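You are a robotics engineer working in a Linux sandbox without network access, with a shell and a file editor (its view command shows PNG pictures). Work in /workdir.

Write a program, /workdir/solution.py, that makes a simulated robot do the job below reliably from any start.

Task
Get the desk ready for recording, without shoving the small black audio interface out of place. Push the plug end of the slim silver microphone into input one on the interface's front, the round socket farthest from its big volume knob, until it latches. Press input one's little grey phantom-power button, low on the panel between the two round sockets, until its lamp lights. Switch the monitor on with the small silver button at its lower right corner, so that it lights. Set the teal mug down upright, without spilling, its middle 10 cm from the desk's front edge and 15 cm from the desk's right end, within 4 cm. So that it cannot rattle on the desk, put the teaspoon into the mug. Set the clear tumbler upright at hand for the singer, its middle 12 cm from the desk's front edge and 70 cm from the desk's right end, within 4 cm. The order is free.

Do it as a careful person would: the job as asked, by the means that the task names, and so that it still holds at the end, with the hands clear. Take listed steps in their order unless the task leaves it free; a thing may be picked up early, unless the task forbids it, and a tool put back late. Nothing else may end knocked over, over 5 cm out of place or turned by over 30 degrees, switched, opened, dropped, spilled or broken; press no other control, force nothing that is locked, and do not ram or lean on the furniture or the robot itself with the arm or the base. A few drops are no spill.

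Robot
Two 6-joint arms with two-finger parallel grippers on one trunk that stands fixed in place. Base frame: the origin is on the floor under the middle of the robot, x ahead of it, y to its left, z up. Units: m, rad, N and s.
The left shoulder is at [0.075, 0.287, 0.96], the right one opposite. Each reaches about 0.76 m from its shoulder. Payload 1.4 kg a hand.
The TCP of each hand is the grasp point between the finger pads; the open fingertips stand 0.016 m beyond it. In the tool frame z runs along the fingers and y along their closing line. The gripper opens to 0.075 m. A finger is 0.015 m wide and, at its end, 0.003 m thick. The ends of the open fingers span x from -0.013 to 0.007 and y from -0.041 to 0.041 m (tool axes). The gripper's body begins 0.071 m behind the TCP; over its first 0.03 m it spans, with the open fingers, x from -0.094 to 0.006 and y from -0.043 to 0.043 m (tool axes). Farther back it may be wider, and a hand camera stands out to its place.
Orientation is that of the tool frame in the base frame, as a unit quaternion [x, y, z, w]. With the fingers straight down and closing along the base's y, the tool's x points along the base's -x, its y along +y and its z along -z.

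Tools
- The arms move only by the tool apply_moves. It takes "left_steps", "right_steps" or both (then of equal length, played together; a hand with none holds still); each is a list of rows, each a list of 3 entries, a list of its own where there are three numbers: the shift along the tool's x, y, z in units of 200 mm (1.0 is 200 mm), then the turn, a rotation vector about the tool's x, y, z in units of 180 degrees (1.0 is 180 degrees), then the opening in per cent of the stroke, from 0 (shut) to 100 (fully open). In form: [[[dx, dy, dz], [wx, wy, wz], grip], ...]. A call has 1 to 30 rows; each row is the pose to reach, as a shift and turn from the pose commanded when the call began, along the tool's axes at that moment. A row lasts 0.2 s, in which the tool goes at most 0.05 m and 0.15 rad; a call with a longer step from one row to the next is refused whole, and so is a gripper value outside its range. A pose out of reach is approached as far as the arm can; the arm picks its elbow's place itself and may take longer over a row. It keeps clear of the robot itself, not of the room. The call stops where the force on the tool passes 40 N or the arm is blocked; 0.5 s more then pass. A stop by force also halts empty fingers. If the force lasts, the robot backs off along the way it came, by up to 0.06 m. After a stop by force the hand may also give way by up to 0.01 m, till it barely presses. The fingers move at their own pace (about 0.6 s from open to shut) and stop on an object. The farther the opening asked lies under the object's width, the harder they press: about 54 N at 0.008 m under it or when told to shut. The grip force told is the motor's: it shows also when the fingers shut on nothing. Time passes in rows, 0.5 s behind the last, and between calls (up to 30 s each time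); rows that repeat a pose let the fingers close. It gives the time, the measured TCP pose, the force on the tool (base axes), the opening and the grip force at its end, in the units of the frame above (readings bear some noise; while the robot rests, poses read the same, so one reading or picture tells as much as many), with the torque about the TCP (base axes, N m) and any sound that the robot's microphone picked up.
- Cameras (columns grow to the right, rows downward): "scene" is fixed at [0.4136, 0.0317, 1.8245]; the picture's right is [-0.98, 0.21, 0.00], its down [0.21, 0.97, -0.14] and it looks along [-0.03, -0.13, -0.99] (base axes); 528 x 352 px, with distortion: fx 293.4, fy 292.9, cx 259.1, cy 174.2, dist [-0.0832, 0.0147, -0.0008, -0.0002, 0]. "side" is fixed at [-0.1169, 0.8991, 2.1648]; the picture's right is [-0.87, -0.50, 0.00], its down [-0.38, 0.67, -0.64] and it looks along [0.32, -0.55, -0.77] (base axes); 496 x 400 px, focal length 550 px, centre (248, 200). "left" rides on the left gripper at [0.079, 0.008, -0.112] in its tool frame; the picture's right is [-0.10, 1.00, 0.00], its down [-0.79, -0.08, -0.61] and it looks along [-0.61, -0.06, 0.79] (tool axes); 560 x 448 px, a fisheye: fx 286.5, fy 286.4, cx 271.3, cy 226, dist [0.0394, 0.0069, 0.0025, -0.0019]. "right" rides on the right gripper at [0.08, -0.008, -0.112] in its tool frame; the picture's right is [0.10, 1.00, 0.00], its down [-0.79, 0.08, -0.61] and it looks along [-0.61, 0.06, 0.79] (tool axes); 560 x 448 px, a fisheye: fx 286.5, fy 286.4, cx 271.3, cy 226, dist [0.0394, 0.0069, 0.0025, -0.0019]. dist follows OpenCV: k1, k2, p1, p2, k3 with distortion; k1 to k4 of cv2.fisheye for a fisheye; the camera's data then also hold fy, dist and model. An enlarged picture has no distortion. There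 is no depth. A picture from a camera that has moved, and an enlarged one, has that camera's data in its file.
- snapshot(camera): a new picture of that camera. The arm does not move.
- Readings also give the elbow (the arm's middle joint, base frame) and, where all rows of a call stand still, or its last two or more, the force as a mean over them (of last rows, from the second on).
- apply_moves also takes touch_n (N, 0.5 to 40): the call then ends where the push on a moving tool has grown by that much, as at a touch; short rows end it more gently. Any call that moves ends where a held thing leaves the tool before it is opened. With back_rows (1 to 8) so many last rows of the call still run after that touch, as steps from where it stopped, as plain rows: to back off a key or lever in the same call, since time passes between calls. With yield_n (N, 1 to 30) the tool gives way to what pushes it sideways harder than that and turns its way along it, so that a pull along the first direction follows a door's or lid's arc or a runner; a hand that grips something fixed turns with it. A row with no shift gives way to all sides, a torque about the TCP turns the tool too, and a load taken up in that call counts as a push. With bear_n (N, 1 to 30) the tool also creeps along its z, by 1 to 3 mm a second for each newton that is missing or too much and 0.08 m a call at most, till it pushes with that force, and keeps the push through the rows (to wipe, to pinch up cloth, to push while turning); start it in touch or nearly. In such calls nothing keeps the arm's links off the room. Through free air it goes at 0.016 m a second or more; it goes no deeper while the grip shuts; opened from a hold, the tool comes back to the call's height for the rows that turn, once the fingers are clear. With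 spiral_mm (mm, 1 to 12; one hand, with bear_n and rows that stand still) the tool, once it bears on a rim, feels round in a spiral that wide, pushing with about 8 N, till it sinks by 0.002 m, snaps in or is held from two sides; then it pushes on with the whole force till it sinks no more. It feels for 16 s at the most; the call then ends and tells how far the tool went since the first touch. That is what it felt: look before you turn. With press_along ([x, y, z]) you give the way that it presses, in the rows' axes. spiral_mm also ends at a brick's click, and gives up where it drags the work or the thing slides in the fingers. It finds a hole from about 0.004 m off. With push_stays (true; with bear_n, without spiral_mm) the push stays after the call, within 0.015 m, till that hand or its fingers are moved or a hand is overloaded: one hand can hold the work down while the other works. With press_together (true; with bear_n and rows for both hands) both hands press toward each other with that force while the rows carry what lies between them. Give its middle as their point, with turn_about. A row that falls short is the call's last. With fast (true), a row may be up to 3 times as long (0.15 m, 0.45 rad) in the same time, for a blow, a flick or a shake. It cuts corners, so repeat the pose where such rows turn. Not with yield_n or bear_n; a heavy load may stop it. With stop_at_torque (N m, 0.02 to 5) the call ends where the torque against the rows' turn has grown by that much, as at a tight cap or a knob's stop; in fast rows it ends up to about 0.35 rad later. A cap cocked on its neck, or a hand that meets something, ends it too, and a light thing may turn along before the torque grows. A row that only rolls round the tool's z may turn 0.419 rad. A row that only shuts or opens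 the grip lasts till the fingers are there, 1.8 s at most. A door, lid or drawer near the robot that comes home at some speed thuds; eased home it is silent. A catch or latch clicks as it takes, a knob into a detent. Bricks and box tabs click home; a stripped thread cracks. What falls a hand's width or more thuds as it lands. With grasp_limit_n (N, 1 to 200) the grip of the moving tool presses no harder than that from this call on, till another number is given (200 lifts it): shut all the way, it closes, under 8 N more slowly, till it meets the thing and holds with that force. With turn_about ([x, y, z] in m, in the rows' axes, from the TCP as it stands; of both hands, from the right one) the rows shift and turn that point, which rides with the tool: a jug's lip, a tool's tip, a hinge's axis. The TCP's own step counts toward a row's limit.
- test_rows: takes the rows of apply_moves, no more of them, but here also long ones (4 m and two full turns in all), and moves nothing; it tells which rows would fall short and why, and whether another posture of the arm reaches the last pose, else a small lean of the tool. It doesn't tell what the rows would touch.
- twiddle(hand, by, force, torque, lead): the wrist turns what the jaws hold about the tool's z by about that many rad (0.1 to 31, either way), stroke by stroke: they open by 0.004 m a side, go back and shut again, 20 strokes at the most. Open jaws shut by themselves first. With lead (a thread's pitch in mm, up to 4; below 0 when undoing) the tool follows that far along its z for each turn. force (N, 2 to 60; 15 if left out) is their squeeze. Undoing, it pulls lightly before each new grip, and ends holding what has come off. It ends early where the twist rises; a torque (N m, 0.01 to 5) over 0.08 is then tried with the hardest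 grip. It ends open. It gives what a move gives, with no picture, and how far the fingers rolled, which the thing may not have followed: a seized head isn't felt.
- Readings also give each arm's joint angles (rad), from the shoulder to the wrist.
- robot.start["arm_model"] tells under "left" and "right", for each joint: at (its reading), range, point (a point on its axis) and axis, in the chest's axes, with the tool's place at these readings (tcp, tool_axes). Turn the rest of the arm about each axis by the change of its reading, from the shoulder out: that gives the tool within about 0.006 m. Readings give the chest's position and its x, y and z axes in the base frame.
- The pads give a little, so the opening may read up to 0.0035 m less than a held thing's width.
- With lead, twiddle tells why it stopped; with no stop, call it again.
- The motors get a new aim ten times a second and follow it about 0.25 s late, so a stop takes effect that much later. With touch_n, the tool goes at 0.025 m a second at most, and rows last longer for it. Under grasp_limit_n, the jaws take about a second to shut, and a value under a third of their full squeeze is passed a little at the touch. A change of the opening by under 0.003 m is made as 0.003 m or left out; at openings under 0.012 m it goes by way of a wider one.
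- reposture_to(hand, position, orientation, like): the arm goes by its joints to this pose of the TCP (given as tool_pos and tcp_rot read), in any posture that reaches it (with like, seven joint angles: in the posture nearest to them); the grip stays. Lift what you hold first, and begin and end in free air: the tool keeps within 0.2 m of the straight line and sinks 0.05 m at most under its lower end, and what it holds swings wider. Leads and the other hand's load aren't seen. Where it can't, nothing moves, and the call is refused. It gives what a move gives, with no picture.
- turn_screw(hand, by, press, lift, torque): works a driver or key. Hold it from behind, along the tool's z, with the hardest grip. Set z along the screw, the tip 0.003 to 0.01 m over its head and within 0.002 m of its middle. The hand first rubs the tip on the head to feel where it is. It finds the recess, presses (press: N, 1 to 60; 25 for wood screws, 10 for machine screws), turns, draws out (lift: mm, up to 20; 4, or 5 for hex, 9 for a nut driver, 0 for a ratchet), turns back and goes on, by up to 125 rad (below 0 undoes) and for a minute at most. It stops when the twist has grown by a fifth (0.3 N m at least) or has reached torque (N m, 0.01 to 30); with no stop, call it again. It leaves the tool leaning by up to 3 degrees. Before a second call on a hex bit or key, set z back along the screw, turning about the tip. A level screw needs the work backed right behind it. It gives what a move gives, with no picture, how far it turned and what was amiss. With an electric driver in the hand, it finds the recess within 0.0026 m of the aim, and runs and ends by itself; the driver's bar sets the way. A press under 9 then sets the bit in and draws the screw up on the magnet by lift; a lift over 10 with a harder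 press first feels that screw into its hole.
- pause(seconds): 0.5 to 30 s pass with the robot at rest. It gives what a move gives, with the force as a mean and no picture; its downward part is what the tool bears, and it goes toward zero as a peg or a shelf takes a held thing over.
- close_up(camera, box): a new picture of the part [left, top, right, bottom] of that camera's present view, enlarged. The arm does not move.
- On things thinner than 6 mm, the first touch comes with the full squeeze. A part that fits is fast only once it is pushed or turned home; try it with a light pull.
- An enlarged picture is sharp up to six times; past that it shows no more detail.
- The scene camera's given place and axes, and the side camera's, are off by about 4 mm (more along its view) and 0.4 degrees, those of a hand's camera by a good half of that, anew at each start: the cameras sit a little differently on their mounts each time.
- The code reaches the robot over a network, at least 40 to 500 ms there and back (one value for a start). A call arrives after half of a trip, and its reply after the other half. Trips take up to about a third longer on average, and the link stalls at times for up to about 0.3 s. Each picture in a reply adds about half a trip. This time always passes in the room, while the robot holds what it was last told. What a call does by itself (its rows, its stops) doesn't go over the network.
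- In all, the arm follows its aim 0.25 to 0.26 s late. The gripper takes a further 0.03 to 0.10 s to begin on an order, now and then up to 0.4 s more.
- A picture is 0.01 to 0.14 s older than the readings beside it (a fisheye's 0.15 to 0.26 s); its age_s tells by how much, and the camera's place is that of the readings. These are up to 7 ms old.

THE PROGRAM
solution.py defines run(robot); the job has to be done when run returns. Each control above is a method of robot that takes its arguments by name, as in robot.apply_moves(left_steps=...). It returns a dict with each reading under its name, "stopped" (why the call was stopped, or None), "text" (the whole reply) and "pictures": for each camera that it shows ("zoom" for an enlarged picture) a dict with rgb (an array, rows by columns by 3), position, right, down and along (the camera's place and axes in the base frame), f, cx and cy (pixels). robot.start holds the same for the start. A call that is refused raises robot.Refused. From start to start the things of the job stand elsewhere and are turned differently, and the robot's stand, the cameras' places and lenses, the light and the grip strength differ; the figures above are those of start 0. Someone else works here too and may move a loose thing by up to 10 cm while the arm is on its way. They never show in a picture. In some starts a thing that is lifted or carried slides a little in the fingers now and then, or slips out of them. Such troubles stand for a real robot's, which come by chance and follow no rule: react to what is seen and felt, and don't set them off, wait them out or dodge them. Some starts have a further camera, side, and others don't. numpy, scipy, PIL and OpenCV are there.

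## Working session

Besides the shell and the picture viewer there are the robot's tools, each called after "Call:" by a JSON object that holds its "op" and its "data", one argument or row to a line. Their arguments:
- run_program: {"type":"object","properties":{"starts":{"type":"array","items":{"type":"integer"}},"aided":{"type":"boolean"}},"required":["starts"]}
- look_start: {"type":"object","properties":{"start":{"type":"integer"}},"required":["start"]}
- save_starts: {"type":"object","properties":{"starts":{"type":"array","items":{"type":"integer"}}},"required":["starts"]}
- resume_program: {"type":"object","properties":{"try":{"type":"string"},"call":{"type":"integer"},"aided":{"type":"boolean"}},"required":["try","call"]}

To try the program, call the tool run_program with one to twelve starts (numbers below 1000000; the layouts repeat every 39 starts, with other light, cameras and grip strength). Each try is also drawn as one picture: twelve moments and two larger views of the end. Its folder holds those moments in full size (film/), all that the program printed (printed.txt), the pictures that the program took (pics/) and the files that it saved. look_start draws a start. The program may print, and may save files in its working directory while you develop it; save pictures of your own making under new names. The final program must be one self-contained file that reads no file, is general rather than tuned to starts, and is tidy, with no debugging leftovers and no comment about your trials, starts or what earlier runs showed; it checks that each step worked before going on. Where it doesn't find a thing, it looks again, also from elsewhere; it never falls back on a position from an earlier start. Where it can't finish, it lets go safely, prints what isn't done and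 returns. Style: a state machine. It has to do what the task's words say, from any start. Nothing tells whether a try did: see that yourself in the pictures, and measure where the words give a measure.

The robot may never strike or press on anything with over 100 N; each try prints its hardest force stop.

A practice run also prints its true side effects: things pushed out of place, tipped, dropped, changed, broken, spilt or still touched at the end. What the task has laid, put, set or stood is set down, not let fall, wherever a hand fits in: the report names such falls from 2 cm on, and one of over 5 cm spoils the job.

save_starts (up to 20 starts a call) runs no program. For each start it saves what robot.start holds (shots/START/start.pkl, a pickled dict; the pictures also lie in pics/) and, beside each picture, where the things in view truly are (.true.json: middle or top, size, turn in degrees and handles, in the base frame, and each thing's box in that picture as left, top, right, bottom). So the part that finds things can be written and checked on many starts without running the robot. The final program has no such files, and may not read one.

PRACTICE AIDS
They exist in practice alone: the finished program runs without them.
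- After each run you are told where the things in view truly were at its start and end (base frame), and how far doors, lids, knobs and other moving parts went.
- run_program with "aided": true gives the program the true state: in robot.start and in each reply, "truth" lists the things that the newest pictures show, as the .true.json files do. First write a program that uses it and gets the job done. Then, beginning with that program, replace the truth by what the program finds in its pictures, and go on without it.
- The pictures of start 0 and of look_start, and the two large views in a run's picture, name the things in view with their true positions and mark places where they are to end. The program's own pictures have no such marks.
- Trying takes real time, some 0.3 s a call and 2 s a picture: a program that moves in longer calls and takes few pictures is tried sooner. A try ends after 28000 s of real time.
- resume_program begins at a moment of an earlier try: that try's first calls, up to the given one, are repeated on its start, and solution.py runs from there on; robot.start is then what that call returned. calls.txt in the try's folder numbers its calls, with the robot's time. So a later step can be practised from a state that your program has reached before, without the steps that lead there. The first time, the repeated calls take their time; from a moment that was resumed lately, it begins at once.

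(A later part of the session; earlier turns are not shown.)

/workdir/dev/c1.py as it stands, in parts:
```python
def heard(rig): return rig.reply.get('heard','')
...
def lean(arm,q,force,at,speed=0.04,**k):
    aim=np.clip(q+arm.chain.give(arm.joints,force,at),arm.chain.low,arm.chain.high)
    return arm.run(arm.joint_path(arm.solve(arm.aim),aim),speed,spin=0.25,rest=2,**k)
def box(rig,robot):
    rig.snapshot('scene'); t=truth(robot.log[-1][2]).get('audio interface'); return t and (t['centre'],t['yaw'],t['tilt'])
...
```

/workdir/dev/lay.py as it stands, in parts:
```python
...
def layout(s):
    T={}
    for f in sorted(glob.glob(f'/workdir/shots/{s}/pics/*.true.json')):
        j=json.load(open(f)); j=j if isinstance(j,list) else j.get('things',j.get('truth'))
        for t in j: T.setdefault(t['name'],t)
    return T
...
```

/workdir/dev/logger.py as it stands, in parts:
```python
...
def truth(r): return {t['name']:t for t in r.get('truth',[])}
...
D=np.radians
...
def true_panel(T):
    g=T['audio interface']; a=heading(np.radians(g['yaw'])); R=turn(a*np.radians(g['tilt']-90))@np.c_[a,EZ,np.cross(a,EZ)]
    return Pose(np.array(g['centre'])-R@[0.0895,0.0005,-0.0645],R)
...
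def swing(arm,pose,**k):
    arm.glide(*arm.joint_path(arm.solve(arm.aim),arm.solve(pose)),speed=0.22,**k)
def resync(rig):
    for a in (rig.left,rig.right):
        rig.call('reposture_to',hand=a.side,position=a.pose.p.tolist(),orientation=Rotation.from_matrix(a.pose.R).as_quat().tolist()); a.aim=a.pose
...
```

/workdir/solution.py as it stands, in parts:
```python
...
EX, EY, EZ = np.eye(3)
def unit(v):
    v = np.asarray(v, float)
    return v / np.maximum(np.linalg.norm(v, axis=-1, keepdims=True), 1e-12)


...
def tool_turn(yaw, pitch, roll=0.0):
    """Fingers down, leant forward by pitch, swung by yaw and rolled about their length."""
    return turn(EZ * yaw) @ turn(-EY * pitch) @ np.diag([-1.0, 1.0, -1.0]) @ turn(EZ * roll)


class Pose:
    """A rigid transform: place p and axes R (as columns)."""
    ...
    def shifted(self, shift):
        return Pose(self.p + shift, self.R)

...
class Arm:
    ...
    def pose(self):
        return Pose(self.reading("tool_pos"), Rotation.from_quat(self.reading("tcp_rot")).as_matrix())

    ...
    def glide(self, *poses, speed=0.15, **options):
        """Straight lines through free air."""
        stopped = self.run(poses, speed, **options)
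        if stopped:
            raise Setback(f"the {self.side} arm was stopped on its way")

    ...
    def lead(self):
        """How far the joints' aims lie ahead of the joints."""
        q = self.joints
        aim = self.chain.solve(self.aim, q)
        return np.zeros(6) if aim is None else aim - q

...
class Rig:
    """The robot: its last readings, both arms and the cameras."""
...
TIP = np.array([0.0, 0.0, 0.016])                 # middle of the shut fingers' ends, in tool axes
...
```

```bash
cd /workdir && cat dev/logger.py dev/c1.py dev/e10.py
```

```text
import pickle
class _Logged:
    def __init__(s,robot): s._r=robot; s.start=robot.start; s.Refused=robot.Refused; s.log=[('start',{},robot.start)]; s.n=0
    def __getattr__(s,name):
        f=getattr(s._r,name)
        def g(**k):
            r=f(**k); s.n+=1; s.log.append((name,k,r)); return r
        return g
def truth(r): return {t['name']:t for t in r.get('truth',[])}
np.set_printoptions(precision=4, suppress=True, linewidth=200)
D=np.radians
def run(robot):
    lr=_Logged(robot)
    try: main(lr)
    finally: pickle.dump(lr.log,open('log.pkl','wb'))
def true_panel(T):
    g=T['audio interface']; a=heading(np.radians(g['yaw'])); R=turn(a*np.radians(g['tilt']-90))@np.c_[a,EZ,np.cross(a,EZ)]
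    return Pose(np.array(g['centre'])-R@[0.0895,0.0005,-0.0645],R)
def true_bezel(T):
    o=np.array(T['desk front']['top'])-[0.385,0.25,0.728]
    return Pose(o+[0.722,0.135,0.868],turn(-EZ*0.195)@np.c_[-EY,EZ,-EX])
def swing(arm,pose,**k):
    arm.glide(*arm.joint_path(arm.solve(arm.aim),arm.solve(pose)),speed=0.22,**k)
def resync(rig):
    for a in (rig.left,rig.right):
        rig.call('reposture_to',hand=a.side,position=a.pose.p.tolist(),orientation=Rotation.from_matrix(a.pose.R).as_quat().tolist()); a.aim=a.pose
def true_mic(T):
    return Pose(np.array(T['condenser microphone']['centre'])+[0.08,0,0],np.c_[EZ,EY,-EX])
def heard(rig): return rig.reply.get('heard','')
def calibrate(rig,arm):
    pic=rig.close_up(arm.side,arm.pose([[0.005,-0.04,0.013],[0.005,0.04,0.013]]),0.016)
    o=camera_offset(pic,arm.pose,arm.width); print(arm.side,'cam',None if o is None else o*1e3)
    if o is not None: arm.mount=arm.mount.shifted(o)
def lean(arm,q,force,at,speed=0.04,**k):
    aim=np.clip(q+arm.chain.give(arm.joints,force,at),arm.chain.low,arm.chain.high)
    return arm.run(arm.joint_path(arm.solve(arm.aim),aim),speed,spin=0.25,rest=2,**k)
def box(rig,robot):
    rig.snapshot('scene'); t=truth(robot.log[-1][2]).get('audio interface'); return t and (t['centre'],t['yaw'],t['tilt'])
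def hold(rig,P,N,robot):
    R=rig.right; R.opening=0
    spot=P([0.03,0.0215,-0.05])
    for pitch in range(30,60,5):
        Rm=tool_turn(D(62),D(pitch)); p=Pose(spot-Rm@TIP,Rm)
        if R.chain.solve(p.shifted([0.01,0.01,0.03]),margin=0.05) is not None: break
    swing(R,p.shifted([0,0,0.12])); R.glide(p.shifted([0,0,0.035]),speed=0.08); R.glide(p.shifted([0,0,0.02]),speed=0.03,rest=2)
    f0=R.force; a0=R.aim; z0=R.pose.p[2]; lead=R.lead()
    for i in range(1,12):
        R.run([a0.shifted([0,0,-0.004*i])],0.03,rest=1)
        if R.pose.p[2]-(z0-0.004*i)>0.004: break
    print('touch',((R.pose(TIP)-spot)*1e3).round(1),R.force-f0)
    for f in (2,3,4,6,9,14,N):
        st=lean(R,R.joints+lead,-f*EZ,R.pose(TIP)); print(f,st,((R.pose(TIP)-spot)*1e3).round(1),R.force-f0)
    print(box(rig,robot)); return lead
def approach(arm,pose,back,lead=None,rows=3,**k):
    q=arm.solve(pose); way=q-arm.solve(pose.shifted(back),q); way=np.sign(way)*np.maximum(np.abs(way),0.012+2*FRICTION_LAG)
    aim=q+(arm.lead() if lead is None else lead); F=arm.chain.forward
    arm.run([F(aim-way)],0.06,rest=1); arm.play([F(aim-way*(1-(i+1)/rows)) for i in range(rows)]+[F(aim)],**k)
    return (arm.pose.p-pose.p)*1e3
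def main(robot):
    rig=Rig(robot); T=truth(robot.start); L,R=rig.left,rig.right
    def tag(t): robot.log[-1][2]['tag']=t
    resync(rig)
    for a in (L,): swing(a,Pose([0.0,a.sign*0.62,1.0],tool_turn(a.sign*D(120),0))); calibrate(rig,a); tag('cal')
    P=true_panel(T)
    rlead=hold(rig,P,20,robot)
    P=Pose(P.p-[0.003,0,0.018],turn(-EX*0.05)@np.c_[P.R[:,0],EZ,np.cross(P.R[:,0],EZ)])
    M=true_mic(T); L.opening=0.045
    H=Pose([0,0,0],tool_turn(0,D(35)).T)@Pose([0.06,0,-0.008],np.c_[EZ,EY,-EX])
    def grasp(M):
        Rm=tool_turn(bearing(-M.R[:,2]),D(35)); return Pose(M([0,0,0.058])+[0,0,0.008],Rm)
    swing(L,grasp(M).shifted([0,0,0.13])); L.glide(grasp(M).shifted([0,0,0.05]),rest=1)
    for dz in (0.022,0.0):
        pic=rig.close_up('left',M([[0,0,0.0],[0,0,0.14]]),0.025); tag('mic'); M,sh=trace(pic,M,mic_edges,[0.008,0.008,0.008,0.05,0.05,0.2],[0.012,0.006,0.003,0.0015,0.001]); print('mic',M.p,sh)
        L.step_to(grasp(M).shifted([0,0,dz]),rest=1)
    print('miss',(L.pose.p-grasp(M).p)*1e3); H=L.pose.inverse()@M
    L.grip(0); print(L.width)
    L.glide(L.aim.shifted([0,0,0.04]),speed=0.06,rest=1)
    pic=rig.close_up('left',(L.pose@H)([[0,0,0.0],[0,0,0.12]]),0.03); tag('mic'); M,sh=trace(pic,L.pose@H,mic_edges,[0.004,0.003,0.004,0.02,0.04,0.2],[0.005,0.003,0.0015,0.001,0.001]); d=H.inverse()@L.pose.inverse()@M; print('in hand',d.p*1e3,np.degrees(turn_of(d.R)),sh); H=L.pose.inverse()@M; print(H.p,H.R)
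    seat=lambda P,gap: P@Pose([0,0,gap],np.c_[EY,-EX,EZ])
    L.glide((seat(P,0.06)@H.inverse()).shifted([0,0,0.03]),(seat(P,0.04)@H.inverse()).shifted([0,0,0.008]),speed=0.1,rest=1)
    def measure(P,H,play=0.03):
        pic=rig.close_up('left',np.r_[P([[0.095,0,0],[-0.02,0.02,0]]),(L.pose@H)([[0,0,0.11]])],0.012); tag('ins')
        P=PANEL.find(pic,P,reach=20,spread=0.07,play=play); M,sh=trace(pic,L.pose@H,mic_edges,[0.002,0.001,0.002,0.01,0.02,0.1],[0.002,0.001,0.001]); d=seat(P,0).inverse()@M
        t=truth(robot.log[-1][2])
        print('  rel up,left,out',(d.p*1e3).round(2),np.degrees(turn_of(d.R)).round(1),round(sh,2),(L.force@P.R).round(1),t.get('audio interface',{}).get('centre'),t.get('condenser microphone',{}).get('centre'),heard(rig))
        return P,L.pose.inverse()@M,d
    P,H,d=measure(P,H,0.1); L.step_to(seat(P,0.02)@H.inverse(),rest=1)
    for gap in (0.012,0.004,0.004,0.004,0.004):
        P,H,d=measure(P,H)
        if np.hypot(*d.p[:2])<0.0006 and d.p[2]<0.006: break
        approach(L,seat(P,gap)@H.inverse(),P.R[:,2]*0.010,rows=7)
    lead=L.lead()
    L.run([L.aim.shifted(-P.R[:,2]*0.006)],0.01,rest=2); P,H,d=measure(P,H)
    for f in (3,6,9,12,15,18,21,24):
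        M=L.pose@H; want=Pose(M.p-P.R[:,2]*0.001,seat(P,0).R)@H.inverse()
        st=lean(L,L.solve(want)+lead,-f*P.R[:,2],M.p); print(f,st); h=heard(rig); P,H,d=measure(P,H)
        if h or st: break
    lean(L,L.joints+lead,0*EZ,L.pose.p); P,H,d=measure(P,H)
    lean(L,L.joints+lead,5*P.R[:,2],(L.pose@H).p); P,H,d=measure(P,H)
    lean(L,L.joints+lead,0*EZ,L.pose.p); L.grip(0.04); L.glide(L.aim.shifted([-0.01,0,0.035]),speed=0.05,rest=1); rig.close_up('left',P([0.03,0,0.02]),0.07); tag('end')
```

```bash
cd /workdir && cat runs/014_start0/printed.txt; cat runs/014_start0/calls.txt | tail -40; cat tools/tags.py; cat dev/env.py
```

```text
left cam [ 0.4437 -2.1554 -1.5557]
touch [ 5.7  1.7 -0.8] [-1.86 -1.49  0.9 ]
2 None [ 4.6  2.4 -2.4] [-8.38 -4.05  1.29]
3 None [ 2.4  3.4 -4.1] [-2.07 -1.3   2.96]
4 None [-0.9  4.7 -7.5] [-1.12 -0.71  3.27]
6 None [-2.   5.2 -8.1] [0.51 0.28 7.05]
9 None [-2.3  5.  -8.9] [-4.03 -2.27  8.92]
14 None [ -3.4   4.1 -10.3] [-2.36 -1.75 13.79]
20 None [ -6.2   2.4 -12.9] [-4.37 -2.26 19.43]
([0.55, -0.054, 0.762], -85.0, 90)
mic [0.4146 0.1994 0.7339] 0.9685534591194969
mic [0.4151 0.2006 0.734 ] 0.9588235294117647
miss [-0.5417 -0.1027 -0.379 ]
0.0184
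in hand [ 0.6254 -0.1252 -1.3172] [ 0.0454 -0.5463 -0.43  ] 0.9235294117647059
[-0.0446  0.0005  0.0407] [[-0.5672 -0.0972  0.8178]
 [-0.182   0.9832 -0.0094]
 [-0.8032 -0.1542 -0.5754]]
  rel up,left,out [ 7.06  0.75 46.09] [ 0.2  0.4 -4.3] 0.89 [-2.3  1.8  2. ] [0.55, -0.053, 0.762] [0.349, 0.017, 0.761] 
  rel up,left,out [ 0.55 -1.09 18.93] [-0.3 -0.3  0.8] 0.9 [-1.7  2.1  2.2] [0.55, -0.053, 0.762] [0.377, 0.017, 0.754] 
  rel up,left,out [ 1.74 -2.31  9.85] [-0.4 -0.3  0.4] 0.9 [-1.4  1.1  2.1] [0.55, -0.053, 0.762] [0.386, 0.017, 0.755] 
  rel up,left,out [0.09 0.99 4.06] [ 0.6  0.1 -0.4] 0.91 [-1.6  1.1  3.1] [0.55, -0.053, 0.762] [0.392, 0.02, 0.753] 
  rel up,left,out [-0.59 -0.35  3.92] [-0.5  0.1 -0. ] 0.91 [-1.3  0.9  1.7] [0.55, -0.053, 0.762] [0.391, 0.02, 0.753] 
  rel up,left,out [ 1.27 -0.17  4.95] [ 0.1 -0.2 -0. ] 0.9 [-1.3  0.5  2. ] [0.55, -0.053, 0.762] [0.391, 0.02, 0.754] 
  rel up,left,out [ 0.25 -1.13 -1.76] [ 0.1 -0.1  0.2] 0.9 [-1.7  1.1  2.9] [0.55, -0.053, 0.762] [0.398, 0.02, 0.753] 
3 None
  rel up,left,out [ 0.05 -1.02 -2.46] [-0.1 -0.1  0. ] 0.9 [-2.8  1.2  6.1] [0.55, -0.053, 0.762] [0.399, 0.02, 0.753] 
6 None
  rel up,left,out [ 0.07 -1.05 -2.5 ] [-0.3  0.1 -0.4] 0.91 [-3.2  1.7  9.7] [0.55, -0.053, 0.762] [0.399, 0.02, 0.753] 
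9 stopped in row 5 (right hand): the force on the tool passed its limit at 40 N (the readings are from after the stop); the commanded pose is now the measured one
  rel up,left,out [-2.63  0.71  5.06] [2.4 0.7 5.1] 0.92 [-0.6 -0.3 -0. ] [0.554, -0.053, 0.751] [0.4, 0.025, 0.75] 
  rel up,left,out [ 0.48 -0.5   0.7 ] [ 2.5 -0.3  5.4] 0.91 [-2.3  1.7  3.4] [0.554, -0.053, 0.751] [0.403, 0.024, 0.752] 
  rel up,left,out [-13.3    1.33  16.65] [1.9 2.9 4.3] 0.92 [-0.2  2.  -0.9] [0.554, -0.053, 0.751] [0.388, 0.026, 0.743] 
28 49.5 s apply_moves
29 49.7 s close_up
30 51.4 s apply_moves
31 52.8 s apply_moves
32 55.0 s apply_moves
33 55.2 s close_up
34 59.0 s apply_moves
35 59.2 s close_up
36 61.1 s apply_moves
37 61.5 s close_up
38 62.9 s apply_moves
39 65.3 s apply_moves
40 65.6 s close_up
41 67.0 s apply_moves
42 69.3 s apply_moves
43 69.7 s close_up
44 71.1 s apply_moves
45 73.4 s apply_moves
46 73.7 s close_up
47 75.3 s apply_moves
48 77.7 s apply_moves
49 78.0 s close_up
50 79.4 s apply_moves
51 81.8 s apply_moves
52 84.1 s apply_moves
53 84.4 s close_up
54 86.5 s apply_moves
55 86.9 s close_up
56 89.5 s apply_moves
57 89.7 s close_up
58 91.7 s apply_moves
59 92.0 s close_up
60 93.6 s apply_moves
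61 93.9 s close_up
62 96.7 s apply_moves
63 97.0 s close_up
64 99.0 s apply_moves
65 100.4 s apply_moves
66 102.6 s apply_moves
67 102.9 s close_up
import sys,pickle,cv2,numpy as np
# tags.py cols size runs(comma) tags...
cols,size=int(sys.argv[1]),int(sys.argv[2]); ims=[]
for run in sys.argv[3].split(','):
    for i,(n,k,r) in enumerate(pickle.load(open(f'/workdir/runs/{run}/log.pkl','rb'))):
        if r.get('tag') in sys.argv[4:] or str(i) in sys.argv[4:] or (sys.argv[4]=='all' and i and r.get('pictures')):
            im=list(r['pictures'].values())[0]['rgb'][:,:,::-1]; s=size/max(im.shape[:2]); im=cv2.resize(im,None,fx=s,fy=s,interpolation=cv2.INTER_AREA if s<1 else cv2.INTER_CUBIC)
            cv2.putText(im,f"{run} #{i} {r.get('tag','')}",(3,12),0,0.4,(0,255,255),1); ims.append(im)
H=max(i.shape[0] for i in ims);W=max(i.shape[1] for i in ims)
while len(ims)%cols: ims.append(np.zeros((H,W,3),np.uint8))
ims=[cv2.copyMakeBorder(i,0,H-i.shape[0],0,W-i.shape[1],0) for i in ims]
cv2.imwrite('/workdir/view/a.png',np.vstack([np.hstack(ims[i:i+cols]) for i in range(0,len(ims),cols)]))
import pickle,glob,json,sys,time
for _f in sorted(glob.glob('/workdir/src/*.py')): exec(compile(open(_f).read(),_f,'exec'))
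np.set_printoptions(precision=4, suppress=True, linewidth=200); D=np.radians
def log(run): return pickle.load(open(f'/workdir/runs/{run}/log.pkl','rb'))
def pic(r): return Picture(list(r['pictures'].values())[0])
def tagged(run,tag): return [pic(r) for n,k,r in log(run) if r.get('tag')==tag]
def truth(r): return {t['name']:t for t in r.get('truth',[])}
def flat(p,pose,a0,a1,b0,b1,s):
    A,B=np.meshgrid(np.arange(a0,a1,1/s),np.arange(b1,b0,-1/s))
    im=p.sample(p.pixel(pose(np.stack([A,B,0*A],-1)/1e3))).copy()
    return im
def ticks(im,a0,a1,b0,b1,s,step=10):
    im=im.copy()
    for A in range(int(np.ceil(a0/step)*step),int(a1),step): x=int((A-a0)*s); cv2.putText(im,str(A),(x+1,10),0,0.35,(255,255,0)); cv2.line(im,(x,0),(x,14),(255,255,0))
    for B in range(int(np.ceil(b0/step)*step),int(b1),step): y=int((b1-B)*s); cv2.putText(im,str(B),(0,y),0,0.35,(255,255,0)); cv2.line(im,(0,y),(14,y),(255,255,0))
    return im
def show(rows,name='a'):
    rows=[np.hstack([cv2.copyMakeBorder(i,0,max(j.shape[0] for j in r)-i.shape[0],0,0,0) for i in r]) if isinstance(r,list) else r for r in rows]
    W=max(r.shape[1] for r in rows); cv2.imwrite(f'/workdir/view/{name}.png',np.vstack([cv2.copyMakeBorder(r,0,0,0,W-r.shape[1],0) for r in rows])[:,:,::-1])
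def grid(ims,cols,name='a'): show([ims[i:i+cols] for i in range(0,len(ims),cols)],name)
def true_panel(T):
    g=T['audio interface']; a=heading(np.radians(g['yaw'])); R=turn(a*np.radians(g['tilt']-90))@np.c_[a,EZ,np.cross(a,EZ)]
    return Pose(np.array(g['centre'])-R@[0.0895,0.0005,-0.0645],R)
def true_bezel(T):
    o=np.array(T['desk front']['top'])-[0.385,0.25,0.728]
    return Pose(o+[0.722,0.135,0.868],turn(-EZ*0.195)@np.c_[-EY,EZ,-EX])
def overlay(p,pose,edges_of,im=None,k=1):
    im=(p.rgb.copy() if k==1 else cv2.resize(p.rgb,None,fx=k,fy=k,interpolation=cv2.INTER_CUBIC)) if im is None else im
    for line,_,_ in edges_of(pose.inverse()(p.pose.p)):
        for q in p.pixel(pose(line)):
            if np.all(np.abs(q)<5000): cv2.circle(im,tuple(np.round(((q+0.5)*k-0.5)).astype(int)),1,(0,255,0),-1)
    return im
def tool_of(r,side): return Pose(r[side+'_tool_pos'],Rotation.from_quat(r[side+'_tcp_rot']).as_matrix())
def withtool(run,side):
    last=None
    for i,(n,k,r) in enumerate(log(run)):
        if 'left_tool_pos' in r: last=r
        if n in('snapshot','close_up') and k['camera']==side: yield i,r.get('tag'),pic(r),tool_of(last,side),last[side+'_gripper_width']
def true_mic(T):
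    return Pose(np.array(T['condenser microphone']['centre'])+[0.08,0,0],np.c_[EZ,EY,-EX])
```

```bash
cd /workdir && python3 tools/tags.py 3 480 014_start0 49 53 57 59 61 67
```

```text
(no output)
```

View /workdir/view/a.png

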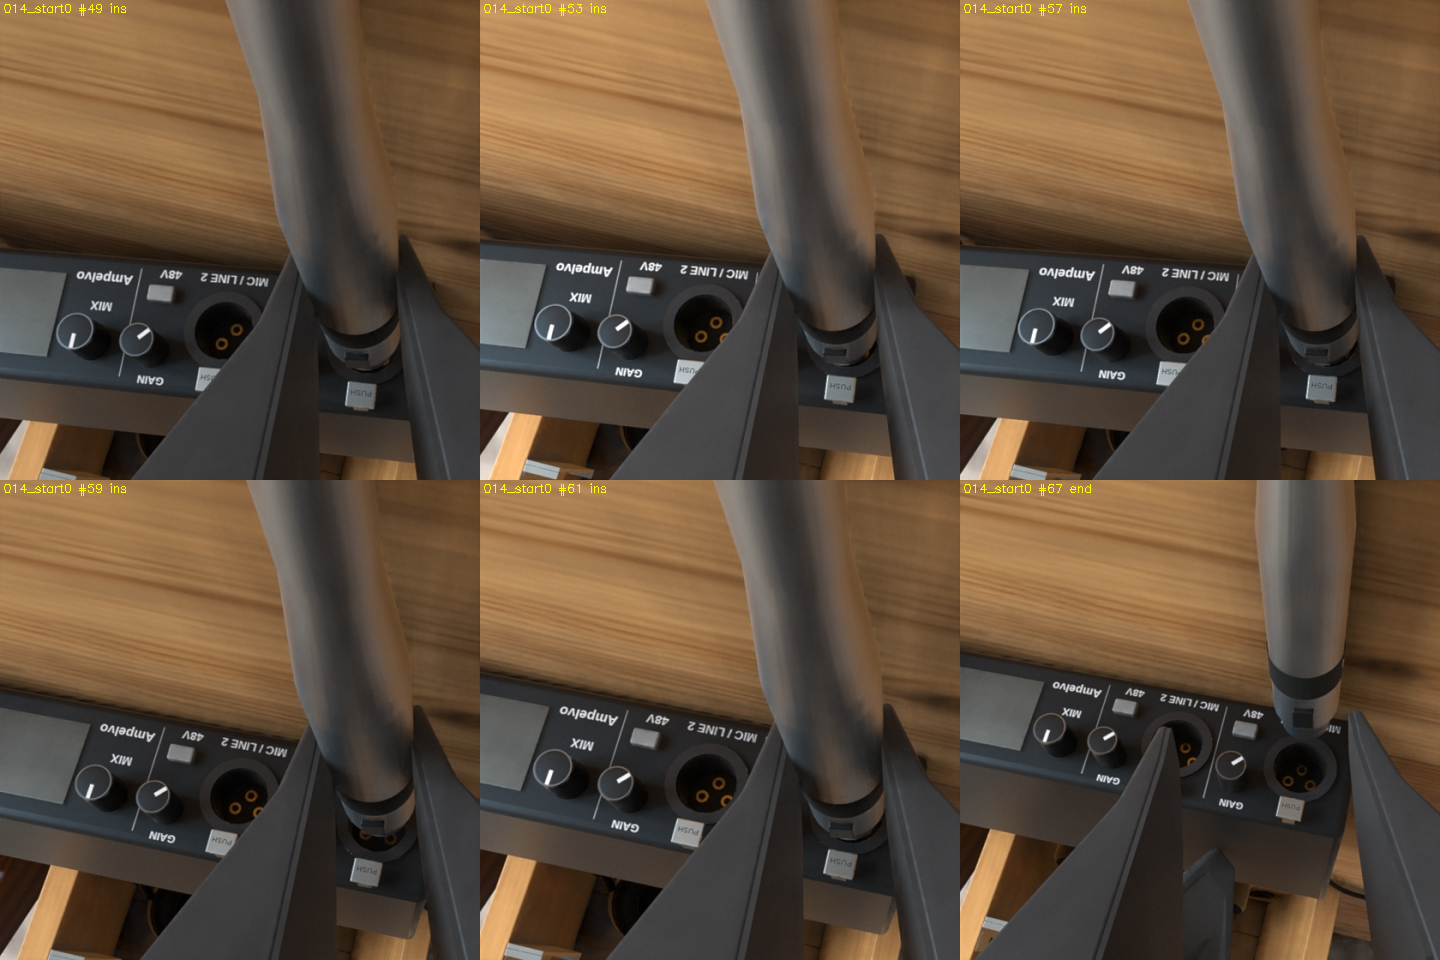

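```bash
cd /workdir && ls runs; cat dev/e9.py; cat runs/013_start*/printed.txt | head -60; cat runs/009_start*/printed.txt | head -30; python3 - <<'E'
import pickle
for run in ('007_start0','008_start0'):
    print(run,[(i,r.get('tag')) for i,(n,k,r) in enumerate(pickle.load(open(f'/workdir/runs/{run}/log.pkl','rb'))) if r.get('tag')])
E
```

```text
003_start5
004_start0
005_start0
005_start3
006_start0
007_start0
007_start11
008_start0
009_start5
010_start0
011_start3
012_start3
013_start0
013_start4
014_start0
def box(rig,robot):
    rig.snapshot('scene'); t=truth(robot.log[-1][2]).get('audio interface'); return t and (t['centre'],t['yaw'],t['tilt'])
def main(robot):
    rig=Rig(robot); T=truth(robot.start); L,R=rig.left,rig.right
    def tag(t): robot.log[-1][2]['tag']=t
    resync(rig)
    P=true_panel(T); R.opening=0
    spot=P([0.13,0.0215,-0.03]); Rm=tool_turn(D(20),D(30)); p=Pose(spot-Rm@TIP,Rm)
    swing(R,p.shifted([0,0,0.12])); R.glide(p.shifted([0,0,0.03]),p.shifted([0,0,0.015]),speed=0.08,rest=1)
    f0=R.force; a0=R.aim; z=R.pose.p[2]
    for i in range(1,12):
        R.run([a0.shifted([0,0,-0.005*i])],0.03,rest=2); print(i,((R.pose(TIP)-spot)*1e3).round(1),R.force-f0,heard(rig))
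        if z-R.pose.p[2]<0.002 and i>1: break
        z=R.pose.p[2]
    print(box(rig,robot)); z0=R.pose.p[2]
    for i in range(8):
        st=lean(R,R.solve(R.aim),-2*EZ,R.pose(TIP)); print(st,((R.pose(TIP)-spot)*1e3).round(1),R.force-f0,heard(rig),box(rig,robot))
        if z0-R.pose.p[2]>0.010: break
    R.glide(R.aim.shifted([0,0,0.08]),speed=0.06); print(box(rig,robot))
1 [ 2.   1.5 17.5] [-1.38 -0.5  -0.19] 
2 [ 1.4  0.7 11.9] [-0.97 -0.61 -0.46] 
3 [2.1 1.1 6.8] [-1.39 -0.47 -0.04] 
4 [2.2 1.4 3.3] [-0.96 -0.66 -0.42] 
5 [ 3.   1.9 -0.5] [-2.54 -1.18  0.64] 
6 [ 5.2  2.5 -1.1] [-4.28 -1.67  0.85] 
([0.555, -0.057, 0.761], -84.0, 81)
None [ 5.   1.9 -2.1] [-3.71 -1.88  3.28]  ([0.555, -0.057, 0.761], -84.0, 81)
None [ 4.3  2.4 -3. ] [-1.5  -0.91  6.15]  ([0.555, -0.057, 0.76], -84.0, 82)
None [ 4.5  1.2 -3.5] [-2.16 -0.88  7.37]  ([0.555, -0.057, 0.76], -84.0, 82)
None [ 3.7  1.4 -4.1] [-5.03 -1.92  8.79]  ([0.555, -0.057, 0.76], -84.0, 82)
None [ 3.2  1.2 -5. ] [-2.31 -1.06 10.96]  ([0.555, -0.057, 0.76], -84.0, 82)
None [ 2.4  1.4 -5.3] [-2.88 -1.22 12.85]  ([0.555, -0.057, 0.759], -84.0, 82)
None [ 1.8  0.1 -6.4] [-4.89 -2.11 14.62]  ([0.555, -0.057, 0.759], -84.0, 83)
None [ 0.8  0.2 -7.1] [-3.48 -1.42 16.34]  ([0.555, -0.057, 0.759], -84.0, 83)
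([0.541, -0.078, 0.753], -78.0, 89)
Traceback (most recent call last):
  File "solution.py", line 669, in run
    try: main(lr)
         ~~~~^^^^
  File "solution.py", line 717, in main
    P=true_panel(T); R.opening=0
  File "solution.py", line 672, in true_panel
    g=T['input one gain knob']; n=-unit(g['axis']); a=unit(np.cross(EZ,n)); R=np.c_[a,np.cross(n,a),n]
      ~^^^^^^^^^^^^^^^^^^^^^^^
KeyError: 'input one gain knob'
{'name': 'audio interface', 'centre': [0.559, -0.061, 0.761], 'size': [0.213, 0.043, 0.129], 'yaw': -79.0, 'tilt': 82, 'foot_top_z': [0.728, 0.795]}
0.0 None [ 0.42 -0.25  2.26] [0.0019 0.0012 0.0088] []
{'name': 'audio interface', 'centre': [0.559, -0.061, 0.761], 'size': [0.213, 0.043, 0.129], 'yaw': -79.0, 'tilt': 82, 'foot_top_z': [0.728, 0.795]}
-0.005 None [ 0.17 -0.3   2.21] [0.0019 0.0011 0.0029] []
{'name': 'audio interface', 'centre': [0.559, -0.061, 0.761], 'size': [0.213, 0.043, 0.129], 'yaw': -79.0, 'tilt': 82, 'foot_top_z': [0.728, 0.795]}
-0.01 None [0.12 0.   2.84] [0.0034 0.0004 0.0007] []
{'name': 'audio interface', 'centre': [0.559, -0.061, 0.761], 'size': [0.213, 0.043, 0.129], 'yaw': -79.0, 'tilt': 82, 'foot_top_z': [0.728, 0.795]}
-0.015 None [-0.98 -0.84  2.94] [ 0.0063  0.0032 -0.0005] []
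{'name': 'audio interface', 'centre': [0.559, -0.061, 0.761], 'size': [0.213, 0.043, 0.129], 'yaw': -79.0, 'tilt': 82, 'foot_top_z': [0.728, 0.795]}
-0.02 None [-0.14 -0.31  2.49] [ 0.0088  0.0048 -0.0047] []
{'name': 'audio interface', 'centre': [0.556, -0.059, 0.751], 'size': [0.213, 0.043, 0.129], 'yaw': -80.0, 'tilt': 90, 'foot_top_z': [0.728, 0.775]}
-0.03 None [-0.96 -0.79  4.61] [ 0.0075  0.0037 -0.0117] []
{'name': 'audio interface', 'centre': [0.556, -0.059, 0.751], 'size': [0.213, 0.043, 0.129], 'yaw': -80.0, 'tilt': 90, 'foot_top_z': [0.728, 0.775]}
0.03 None [ 0.59  0.07 -2.39] [-0.0024 -0.0024  0.019 ] []
{'name': 'audio interface', 'centre': [0.556, -0.059, 0.751], 'size': [0.213, 0.043, 0.129], 'yaw': -80.0, 'tilt': 90, 'foot_top_z': [0.728, 0.775]}
007_start0 [(5, 'scene'), (6, 'scene_mug'), (7, 'scene_spoon'), (8, 'scene_tum'), (9, 'scene_mic'), (10, 'scene_box'), (13, 'spoon_wide'), (14, 'spoon'), (17, 'mug_wide'), (18, 'mug'), (23, 'tum_wide'), (24, 'tum'), (26, 'mic_top'), (30, 'mon_wide'), (31, 'mon'), (33, 'mon_wide'), (34, 'mon'), (38, '48_wide'), (39, '48')]
008_start0 [(6, 'mon'), (8, 'mon'), (10, 'mon'), (12, 'mon'), (14, 'mon'), (16, 'mon'), (18, 'mon'), (22, '48'), (24, '48'), (26, '48'), (29, '48p'), (31, '48p'), (33, '48p'), (35, '48p'), (37, '48p'), (39, '48p'), (41, '48p'), (43, '48p'), (45, '48p'), (47, '48p')]
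```

```bash
cd /workdir && cat runs/013_start4/printed.txt; python3 tools/tags.py 3 500 007_start0 scene_box 48_wide 48 && cp view/a.png view/b.png && python3 tools/tags.py 2 560 008_start0 22 47
```

```text
Traceback (most recent call last):
  File "solution.py", line 669, in run
    try: main(lr)
         ~~~~^^^^
  File "solution.py", line 717, in main
    P=true_panel(T); R.opening=0
  File "solution.py", line 672, in true_panel
    g=T['input one gain knob']; n=-unit(g['axis']); a=unit(np.cross(EZ,n)); R=np.c_[a,np.cross(n,a),n]
      ~^^^^^^^^^^^^^^^^^^^^^^^
KeyError: 'input one gain knob'
```

View /workdir/view/b.png

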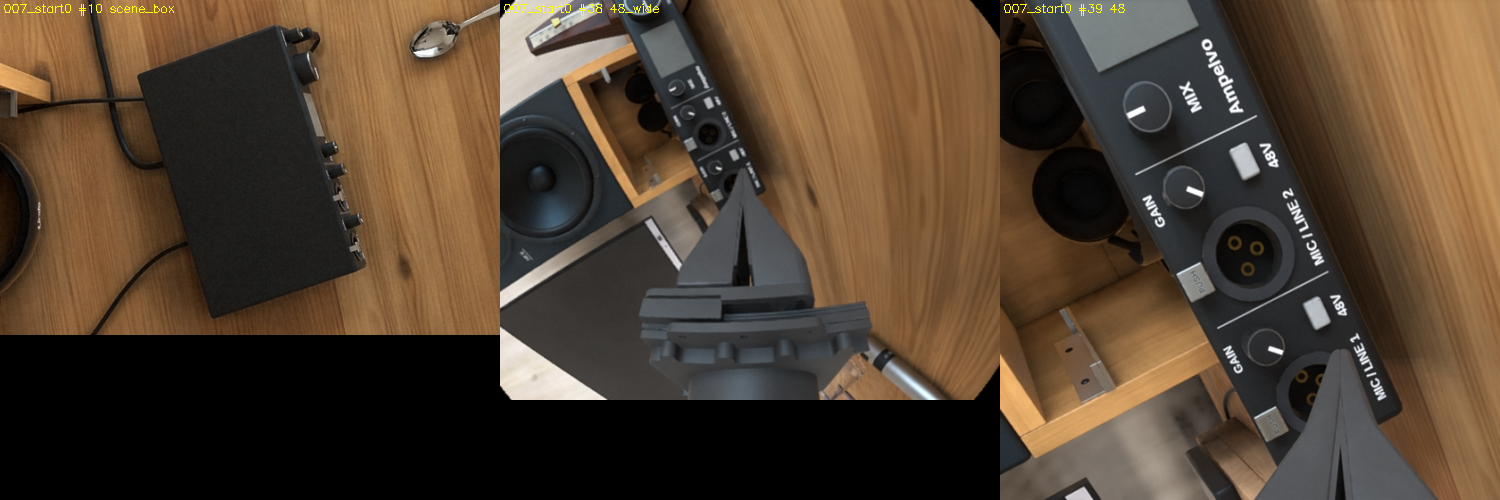

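```bash
cd /workdir && cat dev/lay.py; cat dev/e6.py; python3 - <<'E'
import sys; sys.path.insert(0,'dev')
from lay import *
for s in range(39):
    L=layout(s); 
    print(s, {k[:6]:(v.get('centre') or v.get('top')) for k,v in L.items() if k in('desk front',)}, L['audio interface']['yaw'], end=' | ')
E
```

```text
exec(open('dev/env.py').read())
def layout(s):
    T={}
    for f in sorted(glob.glob(f'/workdir/shots/{s}/pics/*.true.json')):
        j=json.load(open(f)); j=j if isinstance(j,list) else j.get('things',j.get('truth'))
        for t in j: T.setdefault(t['name'],t)
    return T
if __name__=='__main__':
  im=np.full((560,1100,3),255,np.uint8); P=lambda p:(int(560-p[1]*1000),int(760-p[0]*1000))
  cv2.line(im,P((0.255,-0.42)),P((0.255,0.56)),(0,0,0)); cv2.line(im,P((0.255,-0.42)),P((0.76,-0.42)),(0,0,0))
  for s in range(39):
    T=layout(s); o=np.array(T['desk front']['top'])-[0.385,0.25,0.728]; C=lambda n:np.array(T[n]['centre'])-o if n in T else None
    m,t,sp,b,mic=[C(n) for n in('mug','tumbler','teaspoon','audio interface','condenser microphone')]
    if m is not None: cv2.circle(im,P(m),39,(0,150,150)); h=heading(D(T['mug']['yaw'])); cv2.line(im,P(m+0.039*h),P(m+0.076*h),(0,150,150)); cv2.putText(im,str(s),P(m),0,0.35,(0,100,100))
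    if t is not None: cv2.circle(im,P(t),39,(0,0,255)); cv2.putText(im,str(s),P(t),0,0.35,(0,0,200))
    if sp is not None: h=heading(D(T['teaspoon']['yaw'])); cv2.line(im,P(sp-0.07*h),P(sp+0.07*h),(200,0,0)); cv2.circle(im,P(sp+0.055*h),5,(200,0,0)); cv2.putText(im,str(s),P(sp-0.07*h),0,0.35,(200,0,0))
    if b is not None: h=heading(D(T['audio interface']['yaw'])); g=np.cross(EZ,h); cv2.polylines(im,[np.array([P(b+0.1065*i*h+0.0645*j*g) for i,j in((1,1),(1,-1),(-1,-1),(-1,1))])],True,(0,0,0))
    if mic is not None: cv2.line(im,P(mic-0.08*EX),P(mic+0.08*EX),(100,100,100),3)
    print(s,o[:2].round(2),T['audio interface']['yaw'],None if b is None else b[:2].round(3),end=' | ')
  for g in((0.355,-0.27),(0.375,0.28)): cv2.circle(im,P(g),39,(0,200,0),2)
  show([im])
TIP=np.array([0,0,0.016])
def main(robot):
    rig=Rig(robot); T=truth(robot.start); L,R=rig.left,rig.right
    def tag(t): robot.log[-1][2]['tag']=t
    resync(rig)
    P=true_panel(T)
    L.opening=0; R.opening=0
    def look(t):
        rig.close_up('left',P([0.09,-0.01,0]),0.125); tag(t); print(truth(robot.log[-1][2]).get('audio interface'))
        rig.close_up('left',P([0.185,-0.02,0]),0.05); tag(t)
    Rm=tool_turn(D(-60),D(55),D(0)); p=Pose(P([-0.04,0,0.09]),Rm); p.p[2]=0.765
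    swing(L,p.shifted([0,0,0.13])); L.glide(p,rest=1); look('a')
    Rm=tool_turn(D(60),D(50),D(0)); p=Pose(P([0.23,0,0.03]),Rm); p.p[2]=0.765
    swing(R,p.shifted([0,0,0.15])); R.glide(p,rest=1); rig.close_up('right',P([0.19,-0.02,-0.02]),0.08); tag('r')
    R.glide(p.shifted([0,0,0.13]))
    Rm=tool_turn(D(25),D(35),D(0)); top=P([0.05,0.0215,-0.05]); p=Pose(top-Rm@TIP,Rm)
    R.glide(p.shifted([0,0,0.06]),p.shifted([0,0,0.012]),rest=1)
    for dz in (0.0,-0.005,-0.010,-0.015,-0.02,-0.03,0.03):
        st=R.run([p.shifted([0,0,dz])],0.02,rest=2); print(dz,st,R.force,R.pose.p-p.p,[l for l in rig.reply['text'].split('\n') if 'heard' in l]); look('b')
0 {'desk f': [0.385, 0.25, 0.728]} -84.0 | 1 {'desk f': [0.385, 0.2, 0.728]} -79.0 | 2 {'desk f': [0.435, 0.2, 0.728]} -84.0 | 3 {'desk f': [0.385, 0.25, 0.728]} -84.0 | 4 {'desk f': [0.385, 0.25, 0.728]} -84.0 | 5 {'desk f': [0.385, 0.25, 0.728]} -79.0 | 6 {'desk f': [0.435, 0.25, 0.728]} -84.0 | 7 {'desk f': [0.385, 0.25, 0.728]} -79.0 | 8 {'desk f': [0.385, 0.2, 0.728]} -84.0 | 9 {'desk f': [0.335, 0.25, 0.728]} -84.0 | 10 {'desk f': [0.335, 0.3, 0.728]} -84.0 | 11 {'desk f': [0.485, 0.25, 0.728]} -84.0 | 12 {'desk f': [0.435, 0.2, 0.728]} -84.0 | 13 {'desk f': [0.385, 0.25, 0.728]} -84.0 | 14 {'desk f': [0.335, 0.3, 0.728]} -84.0 | 15 {'desk f': [0.435, 0.25, 0.728]} -84.0 | 16 {'desk f': [0.385, 0.2, 0.728]} -84.0 | 17 {'desk f': [0.435, 0.2, 0.728]} -84.0 | 18 {'desk f': [0.435, 0.3, 0.728]} -84.0 | 19 {'desk f': [0.485, 0.25, 0.728]} -84.0 | 20 {'desk f': [0.335, 0.25, 0.728]} -79.0 | 21 {'desk f': [0.335, 0.25, 0.728]} -84.0 | 22 {'desk f': [0.435, 0.3, 0.728]} -84.0 | 23 {'desk f': [0.435, 0.25, 0.728]} -84.0 | 24 {'desk f': [0.435, 0.25, 0.728]} -84.0 | 25 {'desk f': [0.435, 0.2, 0.728]} -84.0 | 26 {'desk f': [0.435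, 0.2, 0.728]} -84.0 | 27 {'desk f': [0.385, 0.25, 0.728]} -84.0 | 28 {'desk f': [0.435, 0.25, 0.728]} -79.0 | 29 {'desk f': [0.385, 0.2, 0.728]} -79.0 | 30 {'desk f': [0.385, 0.3, 0.728]} -84.0 | 31 {'desk f': [0.385, 0.2, 0.728]} -79.0 | 32 {'desk f': [0.335, 0.25, 0.728]} -84.0 | 33 {'desk f': [0.385, 0.3, 0.728]} -84.0 | 34 {'desk f': [0.435, 0.2, 0.728]} -79.0 | 35 {'desk f': [0.335, 0.25, 0.728]} -84.0 | 36 {'desk f': [0.385, 0.25, 0.728]} -79.0 | 37 {'desk f': [0.385, 0.3, 0.728]} -84.0 | 38 {'desk f': [0.435, 0.2, 0.728]} -84.0 | 
```

```bash
cd /workdir && python3 - <<'E'
import pickle
print([(i,r.get('tag')) for i,(n,k,r) in enumerate(pickle.load(open(f'/workdir/runs/009_start5/log.pkl','rb'))) if r.get('tag')])
E
python3 tools/tags.py 3 480 009_start5 a r 31 32 37 38
```

```text
[(5, 'a'), (6, 'a'), (9, 'r'), (13, 'b'), (14, 'b'), (16, 'b'), (17, 'b'), (19, 'b'), (20, 'b'), (22, 'b'), (23, 'b'), (25, 'b'), (26, 'b'), (28, 'b'), (29, 'b'), (31, 'b'), (32, 'b')]
```

View /workdir/view/a.png

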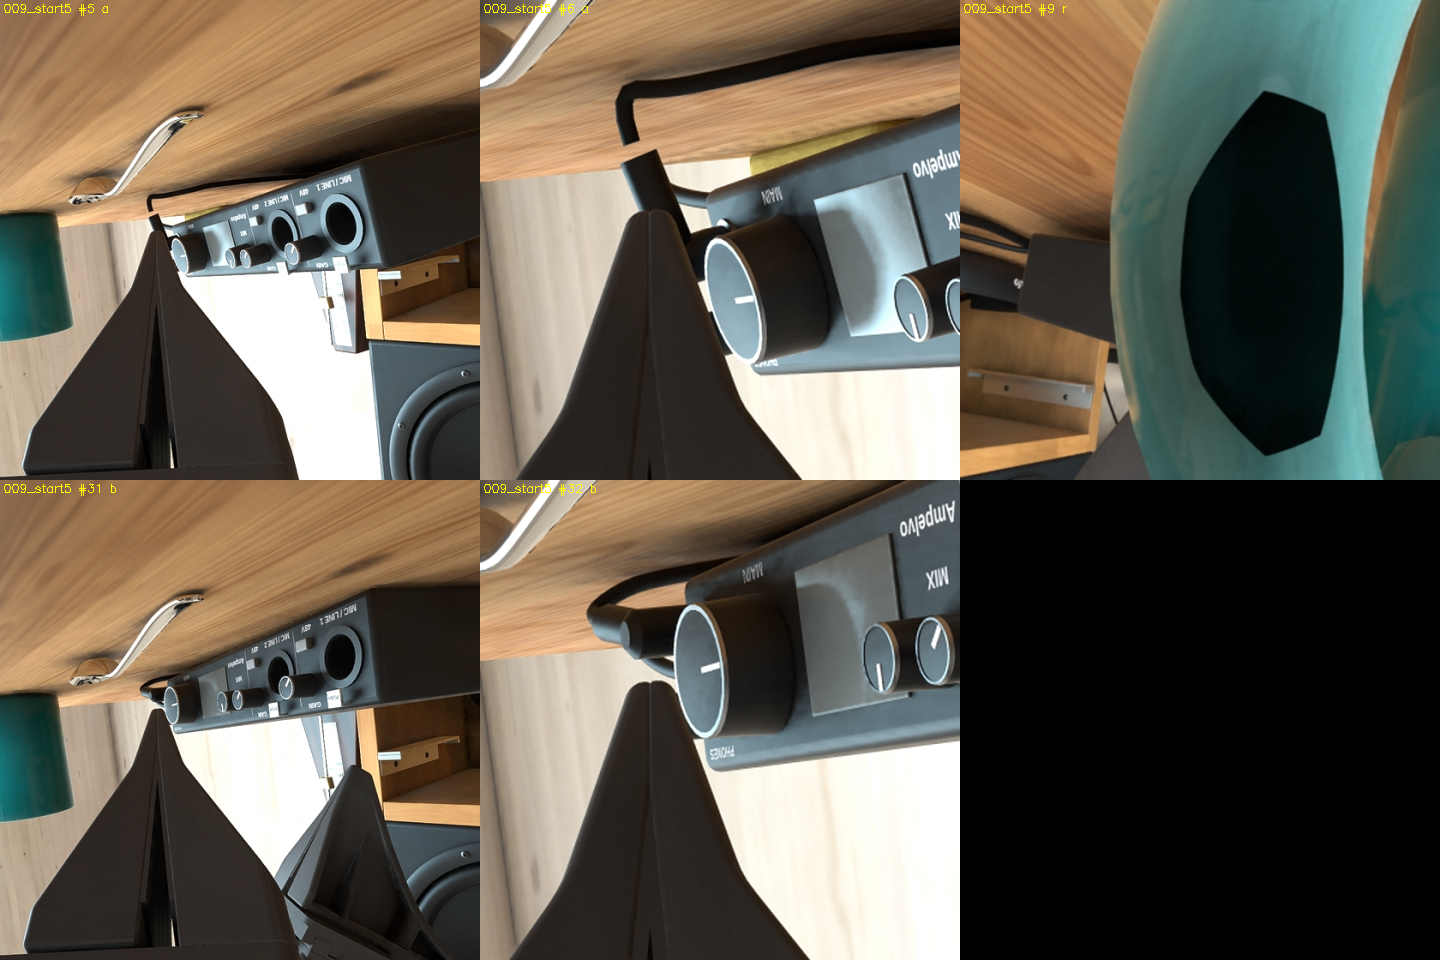

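```bash
cd /workdir && cat > dev/e11.py <<'E'
def which(robot):
    import glob,json
    p=np.array(robot.start['pictures']['scene']['position'])
    for s in range(39):
        q=np.array(json.load(open(glob.glob(f'/workdir/shots/{s}/pics/*scene.json')[0]))['position'])
        if np.abs(p-q).max()<2e-3: return s
def main(robot):
    rig=Rig(robot); T=truth(robot.start); L,R=rig.left,rig.right
    s=which(robot); a,n,down,way={0:(0.13,-0.02,4,(-1,0)),5:(0.13,-0.02,4,(-1,0)),3:(0.13,-0.02,6,(-1,-0.5)),4:(0.09,-0.02,3,(-1,0)),2:(0.16,-0.02,4,(-1,0)),9:(0.13,-0.02,4,(-0.5,-1))}[s]
    resync(rig)
    P=true_panel(T); R.opening=0
    spot=P([a,0.0215,n]); Rm=tool_turn(D(35),D(25)); p=Pose(spot-Rm@TIP,Rm)
    way=P.R[:,0]*way[0]+P.R[:,2]*way[1]; way[2]=0; way=unit(way)
    print(s,a,n,down,way,box(rig,robot))
    swing(R,p.shifted([0,0,0.12])); R.glide(p.shifted([0,0,0.035]),speed=0.08); R.glide(p.shifted([0,0,0.02]),speed=0.03,rest=2)
    f0=R.force; a0=R.aim; z0=R.pose.p[2]; lead=R.lead()
    for i in range(1,12):
        R.run([a0.shifted([0,0,-0.004*i])],0.03,rest=1)
        if R.pose.p[2]-(z0-0.004*i)>0.004: break
    print('touch',((R.pose(TIP)-spot)*1e3).round(1),R.force-f0,box(rig,robot)); z0=R.pose(TIP)[2]
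    for d,f in [(2,0),(down,0),(down,1),(down,2),(down,3),(down,4),(down,4),(down,5),(down,5),(down,6)]:
        st=lean(R,R.joints+lead,-d*EZ+f*way,R.pose(TIP)); b=box(rig,robot); print(d,f,st,((R.pose(TIP)-spot)*1e3).round(1),R.force-f0,b,heard(rig))
        if b[0][2]<0.755: break
    lean(R,R.joints+lead,0*EZ,R.pose(TIP)); R.glide(R.aim.shifted([0,0,0.05]),speed=0.05); print(box(rig,robot))
E
cat > tools/mk.sh <<'E'
#!/bin/bash
# mk.sh dev/eN.py : builds an exploration solution.py
cd /workdir; cat src/[1-4]*.py dev/logger.py dev/c1.py "$@" > solution.py; python3 -m py_compile solution.py
E
chmod +x tools/mk.sh; tools/mk.sh dev/e11.py; ls shots/0/pics
```

```text
000_left.json
000_left.png
000_left.true.json
000_right.json
000_right.png
000_right.true.json
000_scene.json
000_scene.png
000_scene.true.json
000_side.json
000_side.png
000_side.true.json
```

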